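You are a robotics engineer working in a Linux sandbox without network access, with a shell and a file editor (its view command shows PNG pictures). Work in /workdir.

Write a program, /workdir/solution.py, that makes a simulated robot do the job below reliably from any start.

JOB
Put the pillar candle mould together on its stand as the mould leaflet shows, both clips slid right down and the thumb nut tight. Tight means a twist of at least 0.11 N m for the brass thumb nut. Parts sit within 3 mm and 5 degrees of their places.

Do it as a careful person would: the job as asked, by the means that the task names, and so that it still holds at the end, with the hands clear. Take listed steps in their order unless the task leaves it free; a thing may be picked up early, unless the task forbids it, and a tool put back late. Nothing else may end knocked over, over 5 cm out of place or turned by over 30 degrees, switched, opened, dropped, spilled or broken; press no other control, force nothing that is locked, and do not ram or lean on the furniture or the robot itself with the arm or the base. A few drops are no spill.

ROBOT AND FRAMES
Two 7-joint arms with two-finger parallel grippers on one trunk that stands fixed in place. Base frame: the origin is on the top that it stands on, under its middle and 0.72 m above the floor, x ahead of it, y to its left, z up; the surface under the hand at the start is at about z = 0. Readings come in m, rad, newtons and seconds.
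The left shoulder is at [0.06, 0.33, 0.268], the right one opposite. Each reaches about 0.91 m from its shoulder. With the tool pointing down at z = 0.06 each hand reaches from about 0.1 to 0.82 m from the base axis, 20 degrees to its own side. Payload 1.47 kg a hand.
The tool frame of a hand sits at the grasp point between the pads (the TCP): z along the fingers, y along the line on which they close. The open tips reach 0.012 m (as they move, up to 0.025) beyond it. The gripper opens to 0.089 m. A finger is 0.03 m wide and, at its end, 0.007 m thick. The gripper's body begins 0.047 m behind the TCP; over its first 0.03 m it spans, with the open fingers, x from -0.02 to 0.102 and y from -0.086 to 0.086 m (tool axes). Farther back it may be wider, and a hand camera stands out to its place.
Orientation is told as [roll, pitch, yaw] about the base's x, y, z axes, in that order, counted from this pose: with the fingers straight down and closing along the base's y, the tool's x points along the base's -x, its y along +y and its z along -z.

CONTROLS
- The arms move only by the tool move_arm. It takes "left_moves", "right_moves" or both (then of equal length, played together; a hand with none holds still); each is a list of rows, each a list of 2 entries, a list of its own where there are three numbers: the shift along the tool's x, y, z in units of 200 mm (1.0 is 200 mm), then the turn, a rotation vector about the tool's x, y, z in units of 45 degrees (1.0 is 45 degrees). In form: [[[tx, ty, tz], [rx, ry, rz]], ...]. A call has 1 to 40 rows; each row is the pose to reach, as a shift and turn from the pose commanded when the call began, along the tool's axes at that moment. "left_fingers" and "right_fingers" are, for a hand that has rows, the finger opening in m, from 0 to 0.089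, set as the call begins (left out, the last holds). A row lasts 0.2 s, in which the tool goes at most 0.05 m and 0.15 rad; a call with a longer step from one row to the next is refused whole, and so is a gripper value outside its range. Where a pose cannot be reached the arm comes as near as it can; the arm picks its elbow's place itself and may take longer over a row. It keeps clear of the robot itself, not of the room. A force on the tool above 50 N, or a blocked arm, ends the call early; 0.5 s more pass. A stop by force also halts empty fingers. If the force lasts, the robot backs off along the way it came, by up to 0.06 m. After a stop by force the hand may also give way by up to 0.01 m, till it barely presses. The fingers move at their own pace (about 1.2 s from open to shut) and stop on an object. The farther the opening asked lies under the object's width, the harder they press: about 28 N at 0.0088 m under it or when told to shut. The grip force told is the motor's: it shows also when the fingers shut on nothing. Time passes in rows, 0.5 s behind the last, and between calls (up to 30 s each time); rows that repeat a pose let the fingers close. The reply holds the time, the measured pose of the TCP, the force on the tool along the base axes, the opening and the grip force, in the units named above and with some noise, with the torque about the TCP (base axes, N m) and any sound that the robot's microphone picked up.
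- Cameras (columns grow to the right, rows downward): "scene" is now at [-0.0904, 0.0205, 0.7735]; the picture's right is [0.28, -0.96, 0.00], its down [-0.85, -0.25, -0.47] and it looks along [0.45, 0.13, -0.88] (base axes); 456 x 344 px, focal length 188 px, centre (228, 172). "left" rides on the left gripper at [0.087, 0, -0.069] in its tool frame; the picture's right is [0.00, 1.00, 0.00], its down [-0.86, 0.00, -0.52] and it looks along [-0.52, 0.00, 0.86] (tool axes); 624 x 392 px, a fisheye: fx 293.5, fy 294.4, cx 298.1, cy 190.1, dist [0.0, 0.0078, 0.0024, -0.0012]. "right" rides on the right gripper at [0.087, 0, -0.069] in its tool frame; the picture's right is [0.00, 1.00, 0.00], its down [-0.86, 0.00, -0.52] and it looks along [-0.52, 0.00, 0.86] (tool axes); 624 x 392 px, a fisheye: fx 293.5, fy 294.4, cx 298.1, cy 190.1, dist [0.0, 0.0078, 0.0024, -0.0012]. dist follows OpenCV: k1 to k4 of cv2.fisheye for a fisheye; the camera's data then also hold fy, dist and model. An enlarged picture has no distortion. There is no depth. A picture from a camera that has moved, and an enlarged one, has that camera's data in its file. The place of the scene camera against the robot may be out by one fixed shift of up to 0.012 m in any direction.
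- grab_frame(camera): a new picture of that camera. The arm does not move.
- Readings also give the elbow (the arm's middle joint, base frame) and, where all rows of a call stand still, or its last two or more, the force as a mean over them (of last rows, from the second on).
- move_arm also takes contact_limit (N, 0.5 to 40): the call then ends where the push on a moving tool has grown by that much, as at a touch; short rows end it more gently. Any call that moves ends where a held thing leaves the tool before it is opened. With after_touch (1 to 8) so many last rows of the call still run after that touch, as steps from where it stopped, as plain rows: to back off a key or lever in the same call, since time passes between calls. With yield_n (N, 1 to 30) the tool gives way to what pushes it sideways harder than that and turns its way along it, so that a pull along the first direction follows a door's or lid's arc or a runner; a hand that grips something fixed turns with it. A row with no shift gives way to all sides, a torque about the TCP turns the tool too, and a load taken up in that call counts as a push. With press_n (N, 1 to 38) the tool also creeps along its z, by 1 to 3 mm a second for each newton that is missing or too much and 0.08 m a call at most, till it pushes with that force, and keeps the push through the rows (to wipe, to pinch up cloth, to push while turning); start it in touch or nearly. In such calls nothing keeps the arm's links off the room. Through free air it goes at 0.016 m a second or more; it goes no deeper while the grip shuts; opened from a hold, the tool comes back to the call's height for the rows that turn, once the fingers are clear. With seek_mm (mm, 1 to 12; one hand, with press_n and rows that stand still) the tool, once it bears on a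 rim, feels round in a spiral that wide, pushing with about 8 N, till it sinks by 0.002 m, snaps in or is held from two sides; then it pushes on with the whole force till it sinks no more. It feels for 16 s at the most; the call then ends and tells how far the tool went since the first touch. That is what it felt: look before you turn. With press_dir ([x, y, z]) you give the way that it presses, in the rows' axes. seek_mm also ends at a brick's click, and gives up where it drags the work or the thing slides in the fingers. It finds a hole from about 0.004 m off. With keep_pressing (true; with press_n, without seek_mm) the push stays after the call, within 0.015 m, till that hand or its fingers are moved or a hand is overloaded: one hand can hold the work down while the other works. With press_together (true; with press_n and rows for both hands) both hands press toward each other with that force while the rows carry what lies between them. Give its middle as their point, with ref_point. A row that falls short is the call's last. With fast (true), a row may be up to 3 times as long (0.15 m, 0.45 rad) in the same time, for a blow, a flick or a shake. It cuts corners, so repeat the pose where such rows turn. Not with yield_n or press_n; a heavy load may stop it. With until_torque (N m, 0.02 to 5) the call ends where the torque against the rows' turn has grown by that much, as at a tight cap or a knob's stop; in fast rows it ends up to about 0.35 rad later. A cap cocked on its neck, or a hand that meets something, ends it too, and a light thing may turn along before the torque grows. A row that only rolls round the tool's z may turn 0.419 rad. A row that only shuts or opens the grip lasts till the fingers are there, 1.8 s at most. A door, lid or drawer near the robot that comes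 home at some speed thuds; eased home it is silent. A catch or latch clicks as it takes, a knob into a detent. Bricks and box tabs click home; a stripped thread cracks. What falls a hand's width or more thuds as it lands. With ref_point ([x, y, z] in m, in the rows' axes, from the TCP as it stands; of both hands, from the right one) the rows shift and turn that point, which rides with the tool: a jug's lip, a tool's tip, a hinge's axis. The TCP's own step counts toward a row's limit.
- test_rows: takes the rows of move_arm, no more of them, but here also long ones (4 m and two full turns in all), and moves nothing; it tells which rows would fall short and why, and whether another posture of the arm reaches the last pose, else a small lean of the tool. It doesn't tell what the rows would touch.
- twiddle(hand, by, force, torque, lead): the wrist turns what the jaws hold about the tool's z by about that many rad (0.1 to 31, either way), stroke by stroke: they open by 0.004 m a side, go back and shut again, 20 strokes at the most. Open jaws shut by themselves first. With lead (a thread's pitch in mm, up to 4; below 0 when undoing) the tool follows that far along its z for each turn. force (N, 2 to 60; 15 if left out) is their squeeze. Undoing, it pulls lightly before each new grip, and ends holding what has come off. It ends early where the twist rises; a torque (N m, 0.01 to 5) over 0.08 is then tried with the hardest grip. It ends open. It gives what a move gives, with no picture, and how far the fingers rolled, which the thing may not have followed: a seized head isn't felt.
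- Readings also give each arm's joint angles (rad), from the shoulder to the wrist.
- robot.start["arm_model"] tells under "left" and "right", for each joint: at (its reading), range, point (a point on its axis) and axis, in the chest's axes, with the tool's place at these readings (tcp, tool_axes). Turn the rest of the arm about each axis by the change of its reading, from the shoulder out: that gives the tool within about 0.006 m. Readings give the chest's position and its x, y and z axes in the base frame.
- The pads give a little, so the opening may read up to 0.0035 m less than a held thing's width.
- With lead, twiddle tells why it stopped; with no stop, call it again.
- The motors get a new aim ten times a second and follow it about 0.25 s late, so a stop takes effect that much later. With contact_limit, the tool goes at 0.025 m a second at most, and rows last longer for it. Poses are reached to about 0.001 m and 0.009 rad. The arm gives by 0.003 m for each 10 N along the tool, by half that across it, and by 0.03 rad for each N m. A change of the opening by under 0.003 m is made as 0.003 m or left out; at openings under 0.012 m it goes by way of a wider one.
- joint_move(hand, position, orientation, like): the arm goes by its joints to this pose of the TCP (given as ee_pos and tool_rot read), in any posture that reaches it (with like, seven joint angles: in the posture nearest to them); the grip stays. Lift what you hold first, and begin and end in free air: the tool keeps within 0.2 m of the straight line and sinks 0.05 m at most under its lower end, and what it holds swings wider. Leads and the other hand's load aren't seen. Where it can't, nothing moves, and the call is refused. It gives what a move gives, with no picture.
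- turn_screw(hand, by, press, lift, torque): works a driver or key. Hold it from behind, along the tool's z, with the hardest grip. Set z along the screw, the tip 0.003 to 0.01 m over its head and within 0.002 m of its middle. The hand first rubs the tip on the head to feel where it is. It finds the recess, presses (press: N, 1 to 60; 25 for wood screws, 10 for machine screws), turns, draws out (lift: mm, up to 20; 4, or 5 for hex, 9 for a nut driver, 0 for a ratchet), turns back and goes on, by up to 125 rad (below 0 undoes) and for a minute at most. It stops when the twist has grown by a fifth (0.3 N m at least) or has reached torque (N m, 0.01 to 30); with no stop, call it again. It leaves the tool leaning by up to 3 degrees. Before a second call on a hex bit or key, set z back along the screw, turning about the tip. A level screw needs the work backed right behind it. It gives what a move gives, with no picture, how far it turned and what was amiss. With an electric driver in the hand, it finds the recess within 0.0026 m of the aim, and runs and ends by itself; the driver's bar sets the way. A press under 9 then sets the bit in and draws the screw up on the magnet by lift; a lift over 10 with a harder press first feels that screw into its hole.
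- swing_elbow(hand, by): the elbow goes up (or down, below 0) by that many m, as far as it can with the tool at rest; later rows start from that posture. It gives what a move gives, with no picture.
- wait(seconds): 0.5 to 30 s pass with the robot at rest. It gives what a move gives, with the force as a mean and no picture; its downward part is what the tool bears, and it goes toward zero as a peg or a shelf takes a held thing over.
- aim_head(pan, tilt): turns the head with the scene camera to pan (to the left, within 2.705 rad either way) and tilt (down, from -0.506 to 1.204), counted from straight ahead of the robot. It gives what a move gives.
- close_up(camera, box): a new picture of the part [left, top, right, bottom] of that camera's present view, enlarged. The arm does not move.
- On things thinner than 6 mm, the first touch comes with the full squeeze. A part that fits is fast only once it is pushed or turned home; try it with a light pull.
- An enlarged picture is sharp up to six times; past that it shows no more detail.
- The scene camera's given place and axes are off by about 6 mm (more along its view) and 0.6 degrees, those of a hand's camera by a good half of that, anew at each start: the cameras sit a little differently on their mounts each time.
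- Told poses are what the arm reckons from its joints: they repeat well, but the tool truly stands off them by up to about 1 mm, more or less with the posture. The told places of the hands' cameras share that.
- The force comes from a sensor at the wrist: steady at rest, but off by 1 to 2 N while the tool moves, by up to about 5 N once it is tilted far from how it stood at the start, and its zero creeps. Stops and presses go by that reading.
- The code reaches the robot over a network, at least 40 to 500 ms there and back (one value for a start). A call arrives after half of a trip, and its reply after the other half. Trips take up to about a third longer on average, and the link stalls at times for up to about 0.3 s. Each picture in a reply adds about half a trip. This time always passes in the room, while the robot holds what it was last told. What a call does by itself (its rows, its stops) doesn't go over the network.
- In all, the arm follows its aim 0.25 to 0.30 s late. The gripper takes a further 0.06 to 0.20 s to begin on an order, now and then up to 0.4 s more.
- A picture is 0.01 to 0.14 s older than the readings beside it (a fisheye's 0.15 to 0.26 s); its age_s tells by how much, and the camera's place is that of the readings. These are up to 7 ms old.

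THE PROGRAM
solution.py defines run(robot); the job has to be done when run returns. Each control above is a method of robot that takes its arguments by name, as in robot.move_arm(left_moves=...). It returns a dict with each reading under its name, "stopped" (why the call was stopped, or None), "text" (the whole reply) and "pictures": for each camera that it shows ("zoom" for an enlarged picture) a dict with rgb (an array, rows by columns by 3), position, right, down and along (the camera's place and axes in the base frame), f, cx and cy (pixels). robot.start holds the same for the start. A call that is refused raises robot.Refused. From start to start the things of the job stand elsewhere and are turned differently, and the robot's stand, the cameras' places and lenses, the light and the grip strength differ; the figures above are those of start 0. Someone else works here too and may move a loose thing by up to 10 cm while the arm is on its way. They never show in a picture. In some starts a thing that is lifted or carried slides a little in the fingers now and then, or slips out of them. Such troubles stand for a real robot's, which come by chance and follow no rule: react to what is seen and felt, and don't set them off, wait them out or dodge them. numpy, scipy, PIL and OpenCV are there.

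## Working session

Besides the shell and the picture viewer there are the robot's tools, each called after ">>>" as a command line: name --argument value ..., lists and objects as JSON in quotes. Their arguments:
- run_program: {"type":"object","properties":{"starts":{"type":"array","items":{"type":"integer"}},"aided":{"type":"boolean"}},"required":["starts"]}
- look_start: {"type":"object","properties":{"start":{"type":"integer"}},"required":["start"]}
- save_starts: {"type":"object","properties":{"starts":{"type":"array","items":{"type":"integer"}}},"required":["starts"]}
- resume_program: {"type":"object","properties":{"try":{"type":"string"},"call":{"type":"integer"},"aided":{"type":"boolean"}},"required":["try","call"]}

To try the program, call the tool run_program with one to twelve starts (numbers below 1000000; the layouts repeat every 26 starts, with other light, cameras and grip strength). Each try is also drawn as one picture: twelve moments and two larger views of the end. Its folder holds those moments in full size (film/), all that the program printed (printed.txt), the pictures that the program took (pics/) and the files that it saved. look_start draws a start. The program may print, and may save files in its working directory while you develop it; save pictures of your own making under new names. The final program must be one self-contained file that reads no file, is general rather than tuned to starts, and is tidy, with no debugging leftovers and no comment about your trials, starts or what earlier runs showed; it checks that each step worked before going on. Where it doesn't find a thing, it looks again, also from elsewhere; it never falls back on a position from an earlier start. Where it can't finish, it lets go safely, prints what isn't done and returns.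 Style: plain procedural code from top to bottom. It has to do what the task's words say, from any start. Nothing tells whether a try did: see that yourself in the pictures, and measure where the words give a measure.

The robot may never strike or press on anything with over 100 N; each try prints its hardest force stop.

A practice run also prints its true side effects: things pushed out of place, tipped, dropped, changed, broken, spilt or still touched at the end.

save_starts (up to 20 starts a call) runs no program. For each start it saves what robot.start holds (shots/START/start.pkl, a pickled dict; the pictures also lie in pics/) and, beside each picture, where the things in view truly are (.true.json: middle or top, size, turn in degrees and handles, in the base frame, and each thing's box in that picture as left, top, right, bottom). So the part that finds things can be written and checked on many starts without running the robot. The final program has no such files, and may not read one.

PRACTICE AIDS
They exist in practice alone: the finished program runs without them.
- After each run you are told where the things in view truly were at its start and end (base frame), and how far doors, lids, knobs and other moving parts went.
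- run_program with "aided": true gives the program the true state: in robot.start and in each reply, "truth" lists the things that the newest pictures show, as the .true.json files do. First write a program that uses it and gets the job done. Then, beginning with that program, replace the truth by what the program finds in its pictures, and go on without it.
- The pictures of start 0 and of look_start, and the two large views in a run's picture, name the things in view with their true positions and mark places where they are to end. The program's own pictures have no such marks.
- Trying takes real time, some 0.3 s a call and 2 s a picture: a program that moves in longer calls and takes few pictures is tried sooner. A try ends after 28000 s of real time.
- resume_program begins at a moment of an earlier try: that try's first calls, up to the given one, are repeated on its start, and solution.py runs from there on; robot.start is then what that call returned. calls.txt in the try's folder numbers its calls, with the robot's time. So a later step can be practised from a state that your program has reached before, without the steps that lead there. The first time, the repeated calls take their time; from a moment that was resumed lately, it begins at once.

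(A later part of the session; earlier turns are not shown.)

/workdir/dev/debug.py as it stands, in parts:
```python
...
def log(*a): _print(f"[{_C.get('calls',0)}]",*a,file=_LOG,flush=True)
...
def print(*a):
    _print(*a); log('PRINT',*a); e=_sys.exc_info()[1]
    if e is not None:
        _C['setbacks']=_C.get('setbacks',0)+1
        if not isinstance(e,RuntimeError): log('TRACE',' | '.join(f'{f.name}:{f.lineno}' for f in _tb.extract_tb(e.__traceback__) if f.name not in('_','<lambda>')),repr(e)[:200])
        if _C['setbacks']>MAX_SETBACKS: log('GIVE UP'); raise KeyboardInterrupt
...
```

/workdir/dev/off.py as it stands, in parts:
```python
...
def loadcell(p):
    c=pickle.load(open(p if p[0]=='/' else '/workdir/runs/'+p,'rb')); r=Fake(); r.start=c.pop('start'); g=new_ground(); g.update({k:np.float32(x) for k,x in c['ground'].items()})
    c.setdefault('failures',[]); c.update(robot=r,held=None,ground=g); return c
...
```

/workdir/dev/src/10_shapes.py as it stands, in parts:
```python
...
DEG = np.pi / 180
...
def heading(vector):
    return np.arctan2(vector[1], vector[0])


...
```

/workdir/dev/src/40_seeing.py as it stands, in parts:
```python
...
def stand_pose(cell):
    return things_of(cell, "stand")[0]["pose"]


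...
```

>>> run_program --starts '[10,11,12,16,24,25,26,33]'

```text
start 10: the program ran to its end; ended at 769 s after 338 calls; force stops 0; side effects: none; picture: runs/027_start10/film.png
truly, at the start (base frame, m): red rubber seal middle [0.286, 0.195, 0.011], turned -9.0 degrees; mould half middle [0.191, 0.311, 0.045], turned 6.0 degrees; blue mould clip middle [0.306, -0.262, 0.041], turned -101.0 degrees; mould half middle [0.307, 0.328, 0.046], turned -23.0 degrees; blue mould clip middle [0.319, -0.198, 0.041], turned -101.0 degrees; yellow pouring collar middle [0.198, 0.229, 0.019], turned 69.0 degrees; centring bar middle [0.288, -0.338, 0.011], turned -132.0 degrees; brass thumb nut middle [0.242, -0.293, 0.012], turned -87.0 degrees; mould leaflet middle [0.533, -0.355, 0.133], turned -91.0 degrees; mould stand middle [0.235, -0.04, 0.066], turned -90.0 degrees; mould clip board middle [0.257, -0.252, 0.012], turned -101.0 degrees
truly, at the end (base frame, m): red rubber seal middle [0.235, -0.04, 0.02], turned 26.0 degrees; mould half middle [0.221, -0.04, 0.054], turned 90.0 degrees; blue mould clip middle [0.306, -0.262, 0.041], turned -101.0 degrees; mould half middle [0.249, -0.04, 0.054], turned -90.0 degrees; blue mould clip middle [0.319, -0.198, 0.041], turned -101.0 degrees; yellow pouring collar middle [0.198, 0.229, 0.019], turned 69.0 degrees; centring bar middle [0.288, -0.338, 0.011], turned -132.0 degrees; brass thumb nut middle [0.242, -0.293, 0.012], turned -87.0 degrees; drilled craft stick middle [0.32, 0.498, 0.015], turned -90.0 degrees; mould leaflet middle [0.533, -0.355, 0.133], turned -91.0 degrees; sticky-footed wick middle [0.2, 0.501, 0.037], turned 0.0 degrees; drilled craft stick middle [0.32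, 0.546, 0.015], turned -90.0 degrees; mould shell board middle [0.274, 0.309, 0.003], turned -95.0 degrees; sticky-footed wick middle [0.2, 0.547, 0.037], turned 0.0 degrees; stick board middle [0.32, 0.57, 0.007], turned -90.0 degrees; drilled craft stick middle [0.32, 0.594, 0.015], turned -90.0 degrees
Setback: test drop.
Setback: test drop.
Setback: a part slipped out of the fingers on the way.

start 11: the program ran to its end; ended at 708 s after 324 calls; force stops 0; side effects: none; picture: runs/027_start11/film.png
truly, at the start (base frame, m): red rubber seal middle [0.358, 0.359, 0.01], turned -123.0 degrees; mould half middle [0.192, 0.236, 0.046], turned -66.0 degrees; blue mould clip middle [0.297, -0.251, 0.041], turned -92.0 degrees; mould half middle [0.281, 0.332, 0.046], turned -77.0 degrees; blue mould clip middle [0.299, -0.186, 0.041], turned -92.0 degrees; yellow pouring collar middle [0.279, 0.22, 0.019], turned -26.0 degrees; centring bar middle [0.288, -0.332, 0.011], turned -148.0 degrees; brass thumb nut middle [0.176, -0.276, 0.012], turned -39.0 degrees; mould leaflet middle [0.541, -0.297, 0.133], turned -80.0 degrees; mould stand middle [0.235, -0.04, 0.066], turned -90.0 degrees; mould clip board middle [0.247, -0.249, 0.012], turned -92.0 degrees; mould shell board middle [0.259, 0.3, 0.003], turned -94.0 degrees
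truly, at the end (base frame, m): red rubber seal middle [0.235, -0.04, 0.02], turned -144.0 degrees; mould half middle [0.221, -0.04, 0.054], turned 89.0 degrees; blue mould clip middle [0.297, -0.251, 0.041], turned -92.0 degrees; mould half middle [0.249, -0.04, 0.054], turned -90.0 degrees; blue mould clip middle [0.299, -0.186, 0.041], turned -92.0 degrees; yellow pouring collar middle [0.279, 0.22, 0.019], turned -26.0 degrees; centring bar middle [0.288, -0.332, 0.011], turned -148.0 degrees; brass thumb nut middle [0.176, -0.276, 0.012], turned -39.0 degrees; drilled craft stick middle [0.32, 0.498, 0.015], turned -90.0 degrees; sticky-footed wick middle [0.2, 0.501, 0.037], turned 0.0 degrees; drilled craft stick middle [0.32, 0.546, 0.015], turned -90.0 degrees; sticky-footed wick middle [0.2, 0.547, 0.037], turned 0.0 degrees; mould shell board middle [0.259, 0.3, 0.003], turned -94.0 degrees; mould leaflet middle [0.541, -0.297, 0.133], turned -80.0 degrees; stick board middle [0.32, 0.57, 0.007], turned -90.0 degrees; drilled craft stick middle [0.32, 0.594, 0.015], turned -90.0 degrees
Setback: the seal is not where it was pushed.
Setback: test drop.
Setback: test drop.

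start 12: the program ran to its end; ended at 800 s after 369 calls; force stops 0; side effects: none; picture: runs/027_start12/film.png
truly, at the start (base frame, m): red rubber seal middle [0.3, 0.179, 0.011], turned 122.0 degrees; mould half middle [0.175, 0.384, 0.045], turned 93.0 degrees; blue mould clip middle [0.31, -0.25, 0.041], turned -90.0 degrees; mould half middle [0.289, 0.324, 0.046], turned -11.0 degrees; blue mould clip middle [0.31, -0.185, 0.041], turned -90.0 degrees; yellow pouring collar middle [0.173, 0.188, 0.017], turned -25.0 degrees; centring bar middle [0.242, -0.169, 0.011], turned -59.0 degrees; brass thumb nut middle [0.197, -0.369, 0.006], turned 45.0 degrees; mould leaflet middle [0.565, -0.333, 0.133], turned -87.0 degrees; mould stand middle [0.235, -0.04, 0.066], turned -90.0 degrees; mould shell board middle [0.247, 0.285, 0.003], turned -87.0 degrees; mould clip board middle [0.26, -0.25, 0.012], turned -90.0 degrees
truly, at the end (base frame, m): red rubber seal middle [0.235, -0.04, 0.02], turned 154.0 degrees; mould half middle [0.221, -0.04, 0.054], turned 90.0 degrees; blue mould clip middle [0.31, -0.25, 0.041], turned -90.0 degrees; mould half middle [0.249, -0.04, 0.054], turned -90.0 degrees; blue mould clip middle [0.31, -0.185, 0.041], turned -90.0 degrees; yellow pouring collar middle [0.173, 0.188, 0.017], turned -25.0 degrees; centring bar middle [0.242, -0.169, 0.011], turned -59.0 degrees; brass thumb nut middle [0.197, -0.369, 0.006], turned 45.0 degrees; drilled craft stick middle [0.32, 0.498, 0.015], turned -90.0 degrees; sticky-footed wick middle [0.2, 0.501, 0.037], turned 0.0 degrees; drilled craft stick middle [0.32, 0.546, 0.015], turned -90.0 degrees; sticky-footed wick middle [0.2, 0.547, 0.037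], turned 0.0 degrees; stick board middle [0.32, 0.57, 0.007], turned -90.0 degrees; drilled craft stick middle [0.32, 0.594, 0.015], turned -90.0 degrees; mould leaflet middle [0.565, -0.333, 0.133], turned -87.0 degrees; mould shell board middle [0.247, 0.285, 0.003], turned -87.0 degrees
Setback: test drop.
Setback: the half did not stay on the stand.
Setback: the half is no longer where it was.
Setback: test drop.

start 16: the program ran to its end; ended at 703 s after 333 calls; force stops 0; side effects: none; picture: runs/027_start16/film.png
truly, at the start (base frame, m): red rubber seal middle [0.301, 0.199, 0.012], turned 133.0 degrees; mould half middle [0.24, 0.338, 0.046], turned 5.0 degrees; blue mould clip middle [0.297, -0.244, 0.041], turned -82.0 degrees; mould half middle [0.324, 0.339, 0.046], turned -115.0 degrees; blue mould clip middle [0.288, -0.18, 0.041], turned -82.0 degrees; yellow pouring collar middle [0.195, 0.247, 0.019], turned -25.0 degrees; centring bar middle [0.183, -0.22, 0.011], turned -131.0 degrees; brass thumb nut middle [0.217, -0.37, 0.01], turned 39.0 degrees; mould leaflet middle [0.536, -0.348, 0.133], turned -90.0 degrees; mould clip board middle [0.248, -0.252, 0.012], turned -82.0 degrees; mould stand middle [0.235, -0.04, 0.066], turned -90.0 degrees
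truly, at the end (base frame, m): red rubber seal middle [0.235, -0.04, 0.02], turned 103.0 degrees; mould half middle [0.221, -0.04, 0.054], turned 90.0 degrees; blue mould clip middle [0.297, -0.244, 0.041], turned -82.0 degrees; mould half middle [0.249, -0.04, 0.054], turned -90.0 degrees; blue mould clip middle [0.288, -0.18, 0.041], turned -82.0 degrees; yellow pouring collar middle [0.195, 0.247, 0.019], turned -25.0 degrees; centring bar middle [0.183, -0.22, 0.011], turned -131.0 degrees; brass thumb nut middle [0.217, -0.37, 0.01], turned 39.0 degrees; drilled craft stick middle [0.32, 0.498, 0.015], turned -90.0 degrees; sticky-footed wick middle [0.2, 0.501, 0.037], turned 0.0 degrees; mould leaflet middle [0.536, -0.348, 0.133], turned -90.0 degrees; drilled craft stick middle [0.32, 0.546, 0.015], turned -90.0 degrees; sticky-footed wick middle [0.2, 0.547, 0.037], turned 0.0 degrees; mould shell board middle [0.271, 0.3, 0.003], turned -94.0 degrees; stick board middle [0.32, 0.57, 0.007], turned -90.0 degrees; drilled craft stick middle [0.32, 0.594, 0.015], turned -90.0 degrees
Setback: test drop.
Setback: test drop.

start 24: the program ran to its end; ended at 858 s after 399 calls; force stops 0; side effects: none; picture: runs/027_start24/film.png
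truly, at the start (base frame, m): red rubber seal middle [0.332, 0.19, 0.012], turned 47.0 degrees; mould half middle [0.253, 0.381, 0.045], turned 101.0 degrees; blue mould clip middle [0.301, -0.271, 0.041], turned -90.0 degrees; mould half middle [0.307, 0.336, 0.046], turned 73.0 degrees; blue mould clip middle [0.3, -0.206, 0.041], turned -90.0 degrees; yellow pouring collar middle [0.2, 0.227, 0.019], turned -122.0 degrees; centring bar middle [0.31, -0.36, 0.011], turned -157.0 degrees; brass thumb nut middle [0.169, -0.316, 0.012], turned 176.0 degrees; mould leaflet middle [0.471, -0.323, 0.133], turned -88.0 degrees; mould stand middle [0.235, -0.04, 0.066], turned -90.0 degrees; mould clip board middle [0.251, -0.271, 0.012], turned -90.0 degrees
truly, at the end (base frame, m): red rubber seal middle [0.235, -0.04, 0.02], turned -64.0 degrees; mould half middle [0.221, -0.041, 0.054], turned 90.0 degrees; blue mould clip middle [0.301, -0.271, 0.041], turned -90.0 degrees; mould half middle [0.249, -0.04, 0.054], turned -90.0 degrees; blue mould clip middle [0.3, -0.206, 0.041], turned -90.0 degrees; yellow pouring collar middle [0.2, 0.227, 0.019], turned -122.0 degrees; centring bar middle [0.31, -0.36, 0.011], turned -157.0 degrees; brass thumb nut middle [0.169, -0.316, 0.012], turned 176.0 degrees; mould leaflet middle [0.471, -0.323, 0.133], turned -88.0 degrees; drilled craft stick middle [0.32, 0.498, 0.015], turned -90.0 degrees; sticky-footed wick middle [0.2, 0.501, 0.037], turned 0.0 degrees; drilled craft stick middle [0.32, 0.546, 0.015], turned -90.0 degrees; sticky-footed wick middle [0.2, 0.547, 0.037], turned 0.0 degrees; stick board middle [0.32, 0.57, 0.007], turned -90.0 degrees; drilled craft stick middle [0.32, 0.594, 0.015], turned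 -90.0 degrees; mould shell board middle [0.272, 0.273, 0.003], turned -93.0 degrees
Setback: a part slipped out of the fingers on the way.
Setback: test drop.
Setback: a part slipped out of the fingers on the way.
Setback: test drop.
Setback: the arm was stopped on its way.

start 25: the program ran to its end; ended at 631 s after 296 calls; force stops 0; side effects: none; picture: runs/027_start25/film.png
truly, at the start (base frame, m): red rubber seal middle [0.359, 0.257, 0.011], turned 10.0 degrees; mould half middle [0.218, 0.349, 0.046], turned -26.0 degrees; blue mould clip middle [0.306, -0.263, 0.041], turned -100.0 degrees; mould half middle [0.339, 0.338, 0.045], turned -154.0 degrees; blue mould clip middle [0.317, -0.199, 0.041], turned -100.0 degrees; yellow pouring collar middle [0.179, 0.215, 0.018], turned -103.0 degrees; centring bar middle [0.187, -0.215, 0.011], turned -154.0 degrees; brass thumb nut middle [0.242, -0.286, 0.012], turned -15.0 degrees; mould leaflet middle [0.505, -0.295, 0.133], turned -93.0 degrees; mould clip board middle [0.257, -0.255, 0.012], turned -100.0 degrees; mould stand middle [0.235, -0.04, 0.066], turned -90.0 degrees; mould shell board middle [0.267, 0.251, 0.003], turned -87.0 degrees
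truly, at the end (base frame, m): red rubber seal middle [0.235, -0.04, 0.02], turned -20.0 degrees; mould half middle [0.249, -0.04, 0.054], turned -90.0 degrees; blue mould clip middle [0.306, -0.263, 0.041], turned -100.0 degrees; mould half middle [0.221, -0.041, 0.054], turned 90.0 degrees; blue mould clip middle [0.317, -0.199, 0.041], turned -100.0 degrees; yellow pouring collar middle [0.179, 0.215, 0.018], turned -103.0 degrees; centring bar middle [0.187, -0.215, 0.011], turned -154.0 degrees; brass thumb nut middle [0.242, -0.286, 0.012], turned -15.0 degrees; drilled craft stick middle [0.32, 0.498, 0.015], turned -90.0 degrees; mould leaflet middle [0.505, -0.295, 0.133], turned -93.0 degrees; sticky-footed wick middle [0.2, 0.501, 0.037], turned 0.0 degrees; drilled craft stick middle [0.32, 0.546, 0.015], turned -90.0 degrees; sticky-footed wick middle [0.2, 0.547, 0.037], turned 0.0 degrees; stick board middle [0.32, 0.57, 0.007], turned -90.0 degrees; drilled craft stick middle [0.32, 0.594, 0.015], turned -90.0 degrees; sticky-footed wick middle [0.2, 0.593, 0.037], turned 0.0 degrees
Setback: test drop.
Setback: test drop.

start 26: the program ran to its end; ended at 706 s after 307 calls; force stops 0; side effects: none; picture: runs/027_start26/film.png
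truly, at the start (base frame, m): red rubber seal middle [0.244, 0.215, 0.012], turned -67.0 degrees; mould half middle [0.175, 0.335, 0.04], turned 83.0 degrees; blue mould clip middle [0.299, -0.232, 0.041], turned -87.0 degrees; mould half middle [0.312, 0.218, 0.046], turned -79.0 degrees; blue mould clip middle [0.296, -0.167, 0.041], turned -87.0 degrees; yellow pouring collar middle [0.307, 0.326, 0.016], turned -17.0 degrees; centring bar middle [0.181, -0.164, 0.011], turned 24.0 degrees; brass thumb nut middle [0.242, -0.261, 0.012], turned -87.0 degrees; mould leaflet middle [0.526, -0.309, 0.133], turned -95.0 degrees; mould clip board middle [0.249, -0.234, 0.012], turned -87.0 degrees; mould stand middle [0.235, -0.04, 0.066], turned -90.0 degrees; mould shell board middle [0.273, 0.2, 0.003], turned -64.0 degrees
truly, at the end (base frame, m): red rubber seal middle [0.235, -0.04, 0.02], turned -123.0 degrees; mould half middle [0.221, -0.04, 0.054], turned 90.0 degrees; blue mould clip middle [0.299, -0.232, 0.041], turned -87.0 degrees; mould half middle [0.249, -0.04, 0.054], turned -90.0 degrees; blue mould clip middle [0.296, -0.167, 0.041], turned -87.0 degrees; yellow pouring collar middle [0.307, 0.326, 0.016], turned -18.0 degrees; centring bar middle [0.181, -0.164, 0.011], turned 24.0 degrees; brass thumb nut middle [0.242, -0.261, 0.012], turned -87.0 degrees; drilled craft stick middle [0.32, 0.498, 0.015], turned -90.0 degrees; sticky-footed wick middle [0.2, 0.501, 0.037], turned 0.0 degrees; drilled craft stick middle [0.32, 0.546, 0.015], turned -90.0 degrees; mould leaflet middle [0.526, -0.309, 0.133], turned -95.0 degrees; sticky-footed wick middle [0.2, 0.547, 0.037], turned 0.0 degrees; stick board middle [0.32, 0.57, 0.007], turned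 -90.0 degrees; drilled craft stick middle [0.32, 0.594, 0.015], turned -90.0 degrees; sticky-footed wick middle [0.2, 0.593, 0.037], turned 0.0 degrees
Setback: test drop.
Setback: test drop.

start 33: the program ran to its end; ended at 641 s after 307 calls; force stops 0; side effects: none; picture: runs/027_start33/film.png
truly, at the start (base frame, m): red rubber seal middle [0.275, -0.184, 0.012], turned 173.0 degrees; mould half middle [0.121, 0.004, 0.046], turned 69.0 degrees; blue mould clip middle [0.25, -0.635, 0.041], turned -80.0 degrees; mould half middle [0.262, -0.048, 0.046], turned 0.0 degrees; blue mould clip middle [0.239, -0.571, 0.041], turned -80.0 degrees; yellow pouring collar middle [0.14, -0.093, 0.019], turned -126.0 degrees; centring bar middle [0.124, -0.684, 0.011], turned -58.0 degrees; brass thumb nut middle [0.18, -0.703, 0.012], turned 10.0 degrees; mould clip board middle [0.201, -0.643, 0.012], turned -80.0 degrees; mould shell board middle [0.197, -0.084, 0.003], turned -95.0 degrees; drilled craft stick middle [0.27, 0.148, 0.015], turned -90.0 degrees; drilled craft stick middle [0.27, 0.196, 0.015], turned -90.0 degrees; sticky-footed wick middle [0.15, 0.151, 0.037], turned 0.0 degrees; stick board middle [0.27, 0.22, 0.007], turned -90.0 degrees; drilled craft stick middle [0.27, 0.244, 0.015], turned -90.0 degrees
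truly, at the end (base frame, m): red rubber seal middle [0.185, -0.39, 0.02], turned 126.0 degrees; mould half middle [0.172, -0.39, 0.054], turned 90.0 degrees; blue mould clip middle [0.25, -0.635, 0.041], turned -80.0 degrees; mould half middle [0.476, -0.227, 0.014], turned -75.0 degrees; blue mould clip middle [0.239, -0.571, 0.041], turned -80.0 degrees; yellow pouring collar middle [0.14, -0.093, 0.019], turned -126.0 degrees; centring bar middle [0.124, -0.684, 0.011], turned -58.0 degrees; brass thumb nut middle [0.18, -0.703, 0.012], turned 10.0 degrees; drilled craft stick middle [0.27, 0.292, 0.015], turned -90.0 degrees; pouring board middle [0.2, 0.5, 0.009], turned -90.0 degrees; mould stand middle [0.185, -0.39, 0.066], turned -90.0 degrees; drilled craft stick middle [0.27, 0.244, 0.015], turned -90.0 degrees; mould shell board middle [0.197, -0.084, 0.003], turned -95.0 degrees; sticky-footed wick middle [0.15, 0.289, 0.037], turned 0.0 degrees; stick board middle [0.27, 0.22, 0.007], turned -90.0 degrees; drilled craft stick middle [0.27, 0.196, 0.015], turned -90.0 degrees
Setback: test drop.
Setback: test drop.
solution.py:1735: UserWarning: Gimbal lock detected. Setting third angle to zero since it is not possible to uniquely determine all angles.
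  g=globals()[name]; globals()[name]=lambda *a,**k: f(g,*a,**k)
Setback: the arm was stopped on its way.
Setback: the arm was stopped on its way.
Setback: the arm was stopped on its way.
Setback: the arm was stopped on its way.
```

```bash
cd /workdir; cat > dev/ctx.sh <<'E'
#!/bin/bash
# ctx.sh run pattern before after [count] [width]
grep -m${5:-1} -B$3 -A$4 -E "$2" /workdir/runs/$1/log.txt | sed -E 's/ +/ /g; s/\.0([],])/\1/g; s/, /,/g' | cut -c1-${6:-260}
E
chmod +x dev/ctx.sh; dev/ctx.sh 027_start33 "arm was stopped" 7 1 2; echo; dev/ctx.sh 027_start24 "arm was stopped" 5 1; echo; dev/ctx.sh 027_start11 "seal is not" 10 12; echo; dev/ctx.sh 027_start12 "did not stay" 14 22
```

```text
[244] move right [476,-226.3,33.8] err [0.2,0.1,2.5] F [-0.4,0.3,1.2] open 0.0803 {'contact_limit': 3} elbow 0.54 stopped in row 7 (right hand): the force on the tool changed by as much as was asked; the commanded pose now lies on the row's line,as far along a
[247] m072 half 0.83 d=0.5mm 0.6deg [437.2,-237,26.9] [-89.2,-0,-74.9] sure 80 
[248] ADVANCE half t=541.1 real=652
[248] fitting_plan half [437.2,-237,26.9] [-89.2,-0,-74.9] 0.0s NONE
[249] shifting_plan half [437.2,-237,26.9] [-89.2,-0,-74.9] 8.6s right w 80 grip [0,-7,34.9] [-180,-45,90] goal [465.6,-236.4,0] [0,0,-45] tilts [44,45]
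[249] pick_up
[250] move right [445.3,-259.1,187.6] err [-25.5,-31.1,56.7] F [0.1,0.6,0.7] open 0.0889 {} elbow 0.53 the right wrist leant on something,up to 40 N hardest press of base,trunk or arm so far: 39 N
[250] PRINT Setback: the arm was stopped on its way.
[250] recover
--
[265] m077 nut 0.89 d=0.4mm 0.1deg [182.4,-702.3,9] [-0.2,-0.1,2.5] 
[266] m078 bar 0.94 d=0.2mm 0.1deg [125.5,-684.9,6.8] [0.8,-0.1,122.2] sure 167 
[267] move right [313.5,-422.1,329.7] err [-0.1,0.1,-0.3] F [-0.2,0.3,0.5] open 0.0889 {} elbow 0.48 hardest press of base,trunk or arm so far: 39 N stops so far: 1
[267] fitting_plan half [437.5,-235.4,29.6] [-90.2,-0.5,-75] 0.0s NONE
[268] shifting_plan half [437.5,-235.4,29.6] [-90.2,-0.5,-75] 5.2s right w 80 grip [0,-7,34.9] [-180,-45,90] goal [465.6,-236.4,0] [0,0,-45] tilts [45,45]
[268] pick_up
[269] move right [444.6,-261,191.5] err [-26.5,-34.7,58.4] F [-0.1,0.5,0.5] open 0.0889 {} elbow 0.53 the right wrist leant on something,up to 44 N hardest press of base,trunk or arm so far: 43 N
[269] PRINT Setback: the arm was stopped on its way.
[269] recover

[300] move right [315.9,-421.9,330] err [2.1,0.4,0] F [0.2,-0.1,0.3] open 0.0889 {} elbow 0.48
[300] fitting_plan half [306.2,399.3,3.3] [89.9,4.5,95.9] 0.0s NONE
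[301] fitting_plan half [240.8,-29.7,23.6] [-4.2,-4,-86.6] 22.6s right w 80 grip [0,2.9,79.4] [-180,0,90] goal [235.5,-39.6,15.4] [-3,0,-90.1] tilts [6,3]
[301] pick_up
[302] move right [243.8,-25.1,152] err [-5.4,-1.3,-0.4] F [0.1,-0.1,0.1] open 0.0889 {} elbow 0.56
[302] PRINT Setback: the arm was stopped on its way.
[302] recover

[92] move right [235.8,-38,151.8] err [1,1.9,5.7] F [-0.5,-0.7,9.1] open 0.0156 {'contact_limit': 40} elbow 0.56
[93] move right [235.7,-38.5,146.1] err [-0.2,-0.6,-3] F [-0.9,-0.8,8.4] open 0.0156 {'press_n': 20.0} elbow 0.56
[94] move right [233.8,-41.4,203.9] err [-1.1,-1.8,-2.1] F [0.4,0.1,-0.1] open 0.0156 {} elbow 0.56
[95] m021 seal 0.87 d=0.7mm 0.4deg [235.5,-39.6,108.7] [0.3,0.1,-15.2] 
[97] ADVANCE seal t=216.0 real=264
[97] push_down
[102] move right [236.3,-34.4,60.2] err [0.5,2.5,3.6] F [1,0.4,8.8] open 0.0156 {'contact_limit': 40} elbow 0.52
[103] move right [236.6,-34.6,54.6] err [0.6,0.5,-3.4] F [-0.7,-2.5,18.2] open 0.0156 {'press_n': 20.0} elbow 0.52
[104] move right [235.4,-37.9,208.2] err [-0.4,-1.4,-2.3] F [1,-0.8,0.1] open 0.0156 {} elbow 0.55
[104] unseen seal
[104] PRINT Setback: the seal is not where it was pushed.
[104] recover
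[108] ADVANCE seal t=254.4 real=300
[108] inspect
[111] m022 seal 0.87 d=0.5mm 0.1deg [235.3,-39.4,13.9] [0.1,-0.1,-15.2] 
[112] look_from right (-55,0.27)
[116] m023 clip 0.87 d=0.4mm 0.1deg [299.2,-185,5.8] [0.1,-0,-91.4] 
[117] m024 clip 0.89 d=0.7mm 0.1deg [297.1,-249.8,5.7] [0.1,-0.1,-91.5] 
[118] m025 nut 0.89 d=0.8mm 0.5deg [175.7,-273.9,7.1] [-0,-0.1,6.1] 
[119] m026 bar 0.78 d=1.1mm 1.3deg [287.4,-331.2,5.6] [-0.1,-0.4,32.2] sure 62 
[119] unseen collar
[119] look_from right (-10,0.27)
[122] look_from right (35,0.27)

[166] refused left 17 left hand would fall short: row 13,14,15,16,17 (row 13: the arm would meet the robot's body; short by 0.008 m and 0.401 rad; another posture of the arm reaches the last pose)
[167] fitting_plan half [185.2,380.9,4.7] [6.8,4.9,92.7] 22.8s left w 80 grip [0,-18.1,63.3] [180,25,-90] goal [235,-40.5,15.4] [-3,0,90] tilts [32,22]
[167] pick_up
[169] m040 collar 0.93 d=1.7mm 0.1deg [174.6,190.2,5] [4.7,-11.5,13] 
[170] m041 half 0.88 d=1.5mm 0.7deg [184.4,380.8,3.5] [6.7,5.4,93.1] sure 108 
[173] m042 half 0.78 d=0.6mm 1.2deg [184,381.2,3.2] [6.7,5.2,94.2] sure 102 
[176] m043 half held 0.77 d=0.9mm 1.5deg [182.8,380.8,33.4] [6.8,5.3,92.7] sure 102 
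[176] fit_on
[178] m044 half held 0.81 d=0.7mm 1.1deg [235.7,-40.7,143.9] [-2.2,0.4,90.9] sure 102 
[179] sight [0.2,0,-0.2]
[179] lower_into
[181] move left [245.2,-41.5,170.9] err [0.6,-0.4,60.6] F [-0.1,0.2,-0.4] open 0.0697 {'contact_limit': 5} elbow 0.56 stopped in row 2 (left hand): the force on the tool changed by as much as was asked; the commanded pose now lies on the row's line,as far alon
[181] lower_into FALSE
[184] m045 half 0.54 d=42.4mm 9.6deg [235.2,-40.5,14.1] [0,0,90] sure 102 FAILED
[184] PRINT Setback: the half did not stay on the stand.
[184] recover
[185] ADVANCE half t=400.4 real=509
[185] inspect
[187] move right [190.3,-12.3,155.7] err [-2.6,-0.1,1.6] F [0.3,0.1,-0.1] open 0.0883 {} elbow 0.56
[188] m046 half 0.39 d=28.9mm 31.5deg [235.2,-40.5,14.1] [0,0,90] sure 102 FAILED
[188] PRINT Setback: the half is no longer where it was.
[188] recover
[190] move right [316.4,-422.3,328.8] err [2.8,0.2,-1.2] F [0.6,-0.5,0] open 0.0883 {} elbow 0.48
[190] ADVANCE half t=417.1 real=523
[190] look_from right (-55,0.27)
[192] move right [212.7,-109.9,330.6] err [-2.1,-0.9,0.6] F [0.8,-0.4,0.4] open 0.0883 {} elbow 0.46
[194] m047 clip 0.87 d=0.6mm 0.1deg [310.4,-185.9,4.6] [0.1,-0.1,-89.6] 
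[195] m048 clip 0.85 d=0.3mm 0.1deg [310.3,-250.6,5.3] [0.2,-0.1,-89.6] 
[196] m049 collar 0.97 d=1.2mm 0.2deg [175,189.1,5.1] [4.9,-11.5,13] 
[197] m050 bar 0.87 d=0.5mm 0.4deg [241.2,-172.9,-1.4] [7.3,4.4,121.4] sure 132 
[198] m051 half 0.81 d=4.3mm 2.0deg [223.7,-32.3,25.4] [4.4,-3.9,-80.3] sure 68 
[199] m052 search half 0.68 v=1.0 [77.6,-27.2,26.9] [-89.6,-17.1,-98.5] 2.4s
[199] look_from right (-10,0.27)
[203] m053 nut 0.86 d=1.2mm 1.0deg [198.3,-370.3,1] [-1.1,0.5,-8.7] 
[204] inspect
[206] move right [154.5,-42.2,115.6] err [-1.7,0.8,1.8] F [0,0.2,-0.1] open 0.0883 {} elbow 0.52
[207] m054 half 0.69 d=1.2mm 0.8deg [157.5,-38.9,28.5] [-90.5,17.9,81.5] sure 18 
```

View /workdir/runs/027_start33/film.png

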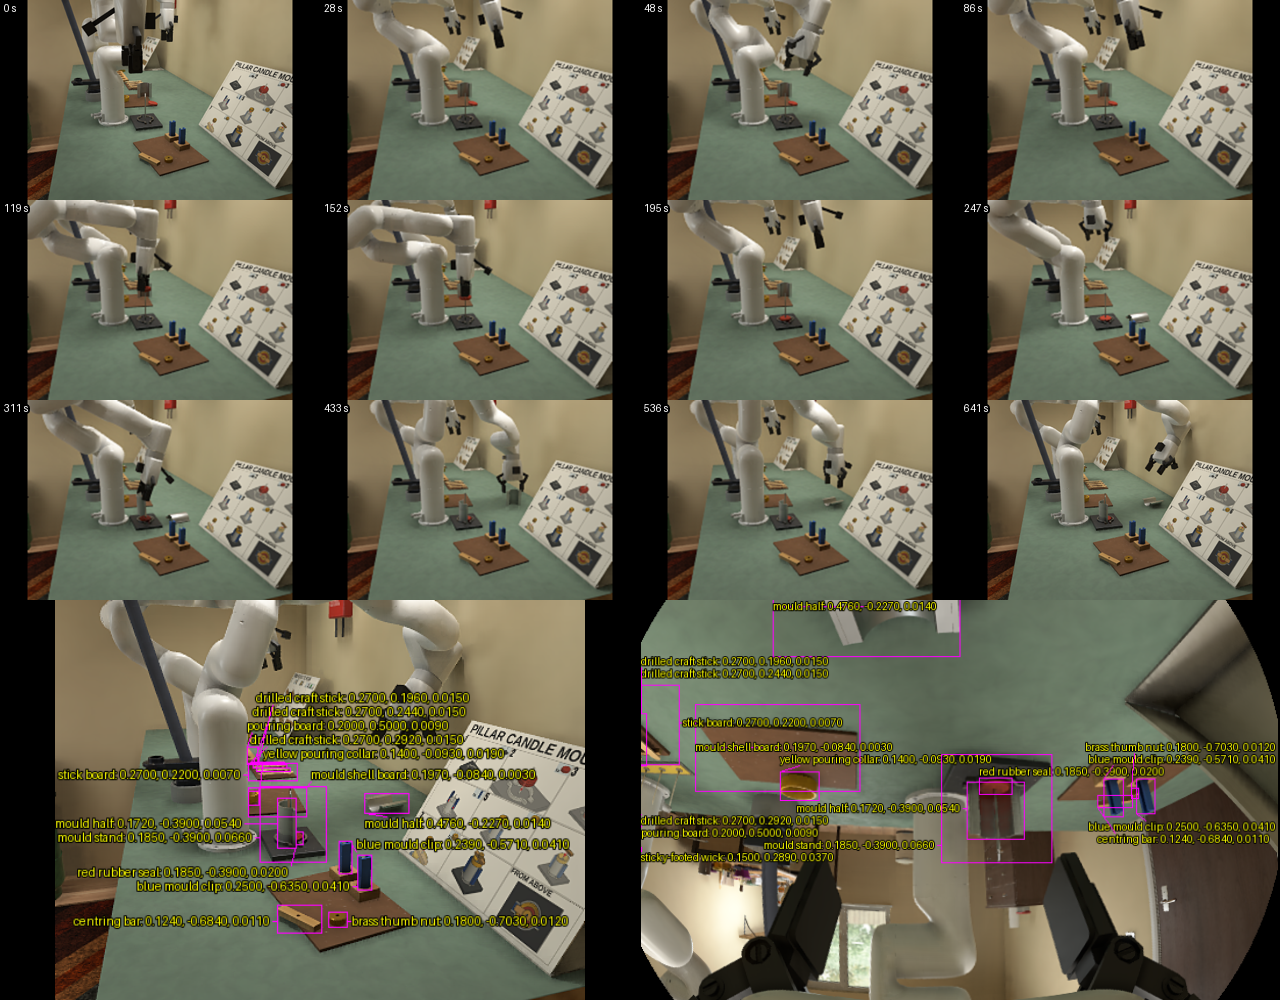

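View /workdir/runs/027_start33/relief.png

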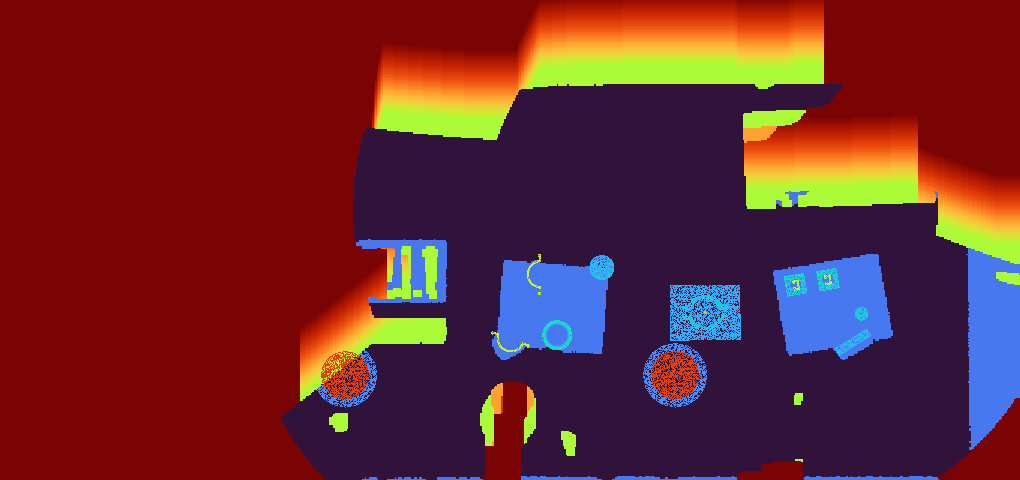

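```bash
cd /workdir; grep -l "leant\|hardest press" runs/*/log.txt; cat runs/02[5-7]*/log.txt | grep -E "^\S+ +move" | sed -E 's/.*elbow [0-9.-]+ ?//' | sed -E 's/[0-9.]+/N/g; s/left|right/H/g' | cut -c1-110 | sort | uniq -c | sort -rn | head -20; cat > /tmp/t.py <<'E'
exec(open('/workdir/dev/off.py').read())
for d in sorted(glob.glob('/workdir/runs/02[5-7]*')):
    f=sorted(glob.glob(d+'/cell*.pkl'),key=lambda s:int(s.split('cell')[1][:-4]))
    s=d.split('/')[-1]
    for g in (f[0],f[-1]):
        c=loadcell(g); G=c['ground']; b=(G['bench']>G['board']); n=b.sum(1)
        s+=' | %.3f %.3f y %.2f %.2f'%(G['spots'][np.flatnonzero(n>30).max(),0,0],G['spots'][np.flatnonzero(n>3).max(),0,0],*G['spots'][0,np.flatnonzero(b.sum(0)>30)[[0,-1]],1])
    print(s,stand_pose(c)[:2,3],'%.0f'%(heading(stand_pose(c)[:3,0])/DEG))
E
python3 /tmp/t.py
```

```text
runs/027_start33/log.txt
    594 
    100 stopped in row N (H hand): the force on the tool changed by as much as was asked; the commanded pose now lies 
     15 hardest press of base, trunk or arm so far: N N stops so far: N
     13 heard: thud
     11 stopped in row N (H hand): the held thing H the tool; the commanded pose is now the measured one
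      6 heard: thud stopped in row N (H hand): the held thing H the tool; the commanded pose is now the measured one
      4 the H wrist leant on something, up to N N hardest press of base, trunk or arm so far: N N
      2 heard: thud, thud stopped in row N (H hand): the held thing H the tool; the commanded pose is now the measured
025_start1 | 0.640 0.640 y -0.52 1.02 | 0.640 0.640 y -0.52 1.02 [0.18 0.01] 90
025_start15 | 0.692 0.692 y -0.57 1.02 | 0.692 0.695 y -0.57 1.02 [ 0.24 -0.04] 90
025_start17 | 0.692 0.692 y -0.96 0.31 | 0.692 0.692 y -0.96 0.31 [ 0.24 -0.44] 90
025_start2 | 0.692 0.692 y -0.57 1.02 | 0.692 0.695 y -0.57 1.02 [ 0.24 -0.04] 90
025_start21 | 0.689 0.692 y -0.57 1.02 | 0.692 0.692 y -0.57 1.02 [ 0.23 -0.04] 90
025_start22 | 0.640 0.640 y -0.52 1.02 | 0.640 0.640 y -0.52 1.02 [0.19 0.01] 90
025_start3 | 0.689 0.689 y -0.57 1.02 | 0.689 0.689 y -0.57 1.02 [ 0.23 -0.04] 90
025_start7 | 0.640 0.640 y -0.91 0.39 | 0.640 0.640 y -0.91 0.39 [ 0.18 -0.39] 90
026_start13 | 0.689 0.692 y -0.57 1.02 | 0.689 0.692 y -0.57 1.02 [ 0.24 -0.04] 90
026_start15 | 0.692 0.692 y -0.57 1.02 | 0.692 0.695 y -0.57 1.02 [ 0.24 -0.04] 90
026_start18 | 0.692 0.692 y -0.62 1.02 | 0.692 0.692 y -0.62 1.02 [ 0.24 -0.09] 90
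026_start19 | 0.689 0.689 y -0.57 1.02 | 0.689 0.689 y -0.57 1.02 [ 0.24 -0.04] 90
026_start20 | 0.689 0.689 y -0.57 1.02 | 0.689 0.689 y -0.57 1.02 [ 0.23 -0.04] 90
026_start23 | 0.692 0.692 y -0.57 1.02 | 0.692 0.692 y -0.57 1.02 [ 0.23 -0.04] 90
026_start4 | 0.740 0.740 y -0.62 1.02 | 0.740 0.740 y -0.62 1.02 [ 0.28 -0.09] 90
026_start6 | 0.692 0.692 y -0.57 1.02 | 0.692 0.692 y -0.57 1.02 [ 0.24 -0.04] 90
026_start8 | 0.740 0.740 y -0.62 1.02 | 0.740 0.740 y -0.62 1.02 [ 0.28 -0.09] 90
026_start9 | 0.689 0.692 y -0.57 1.02 | 0.692 0.692 y -0.57 1.02 [ 0.23 -0.04] 90
027_start10 | 0.689 0.692 y -0.57 1.02 | 0.689 0.692 y -0.57 1.02 [ 0.23 -0.04] 90
027_start11 | 0.689 0.689 y -0.57 1.02 | 0.689 0.692 y -0.57 1.02 [ 0.23 -0.04] 90
027_start12 | 0.692 0.692 y -0.57 1.02 | 0.692 0.692 y -0.57 1.02 [ 0.24 -0.04] 90
027_start16 | 0.692 0.692 y -0.57 1.02 | 0.692 0.692 y -0.57 1.02 [ 0.23 -0.04] 90
027_start24 | 0.692 0.692 y -0.57 1.02 | 0.692 0.692 y -0.57 1.02 [ 0.24 -0.04] 90
027_start25 | 0.689 0.689 y -0.57 1.02 | 0.689 0.692 y -0.57 1.02 [ 0.23 -0.04] 90
027_start26 | 0.689 0.692 y -0.57 1.02 | 0.689 0.692 y -0.57 1.02 [ 0.23 -0.04] 90
027_start33 | 0.643 0.643 y -0.92 0.39 | 0.643 0.643 y -0.92 0.39 [ 0.19 -0.39] 90
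```

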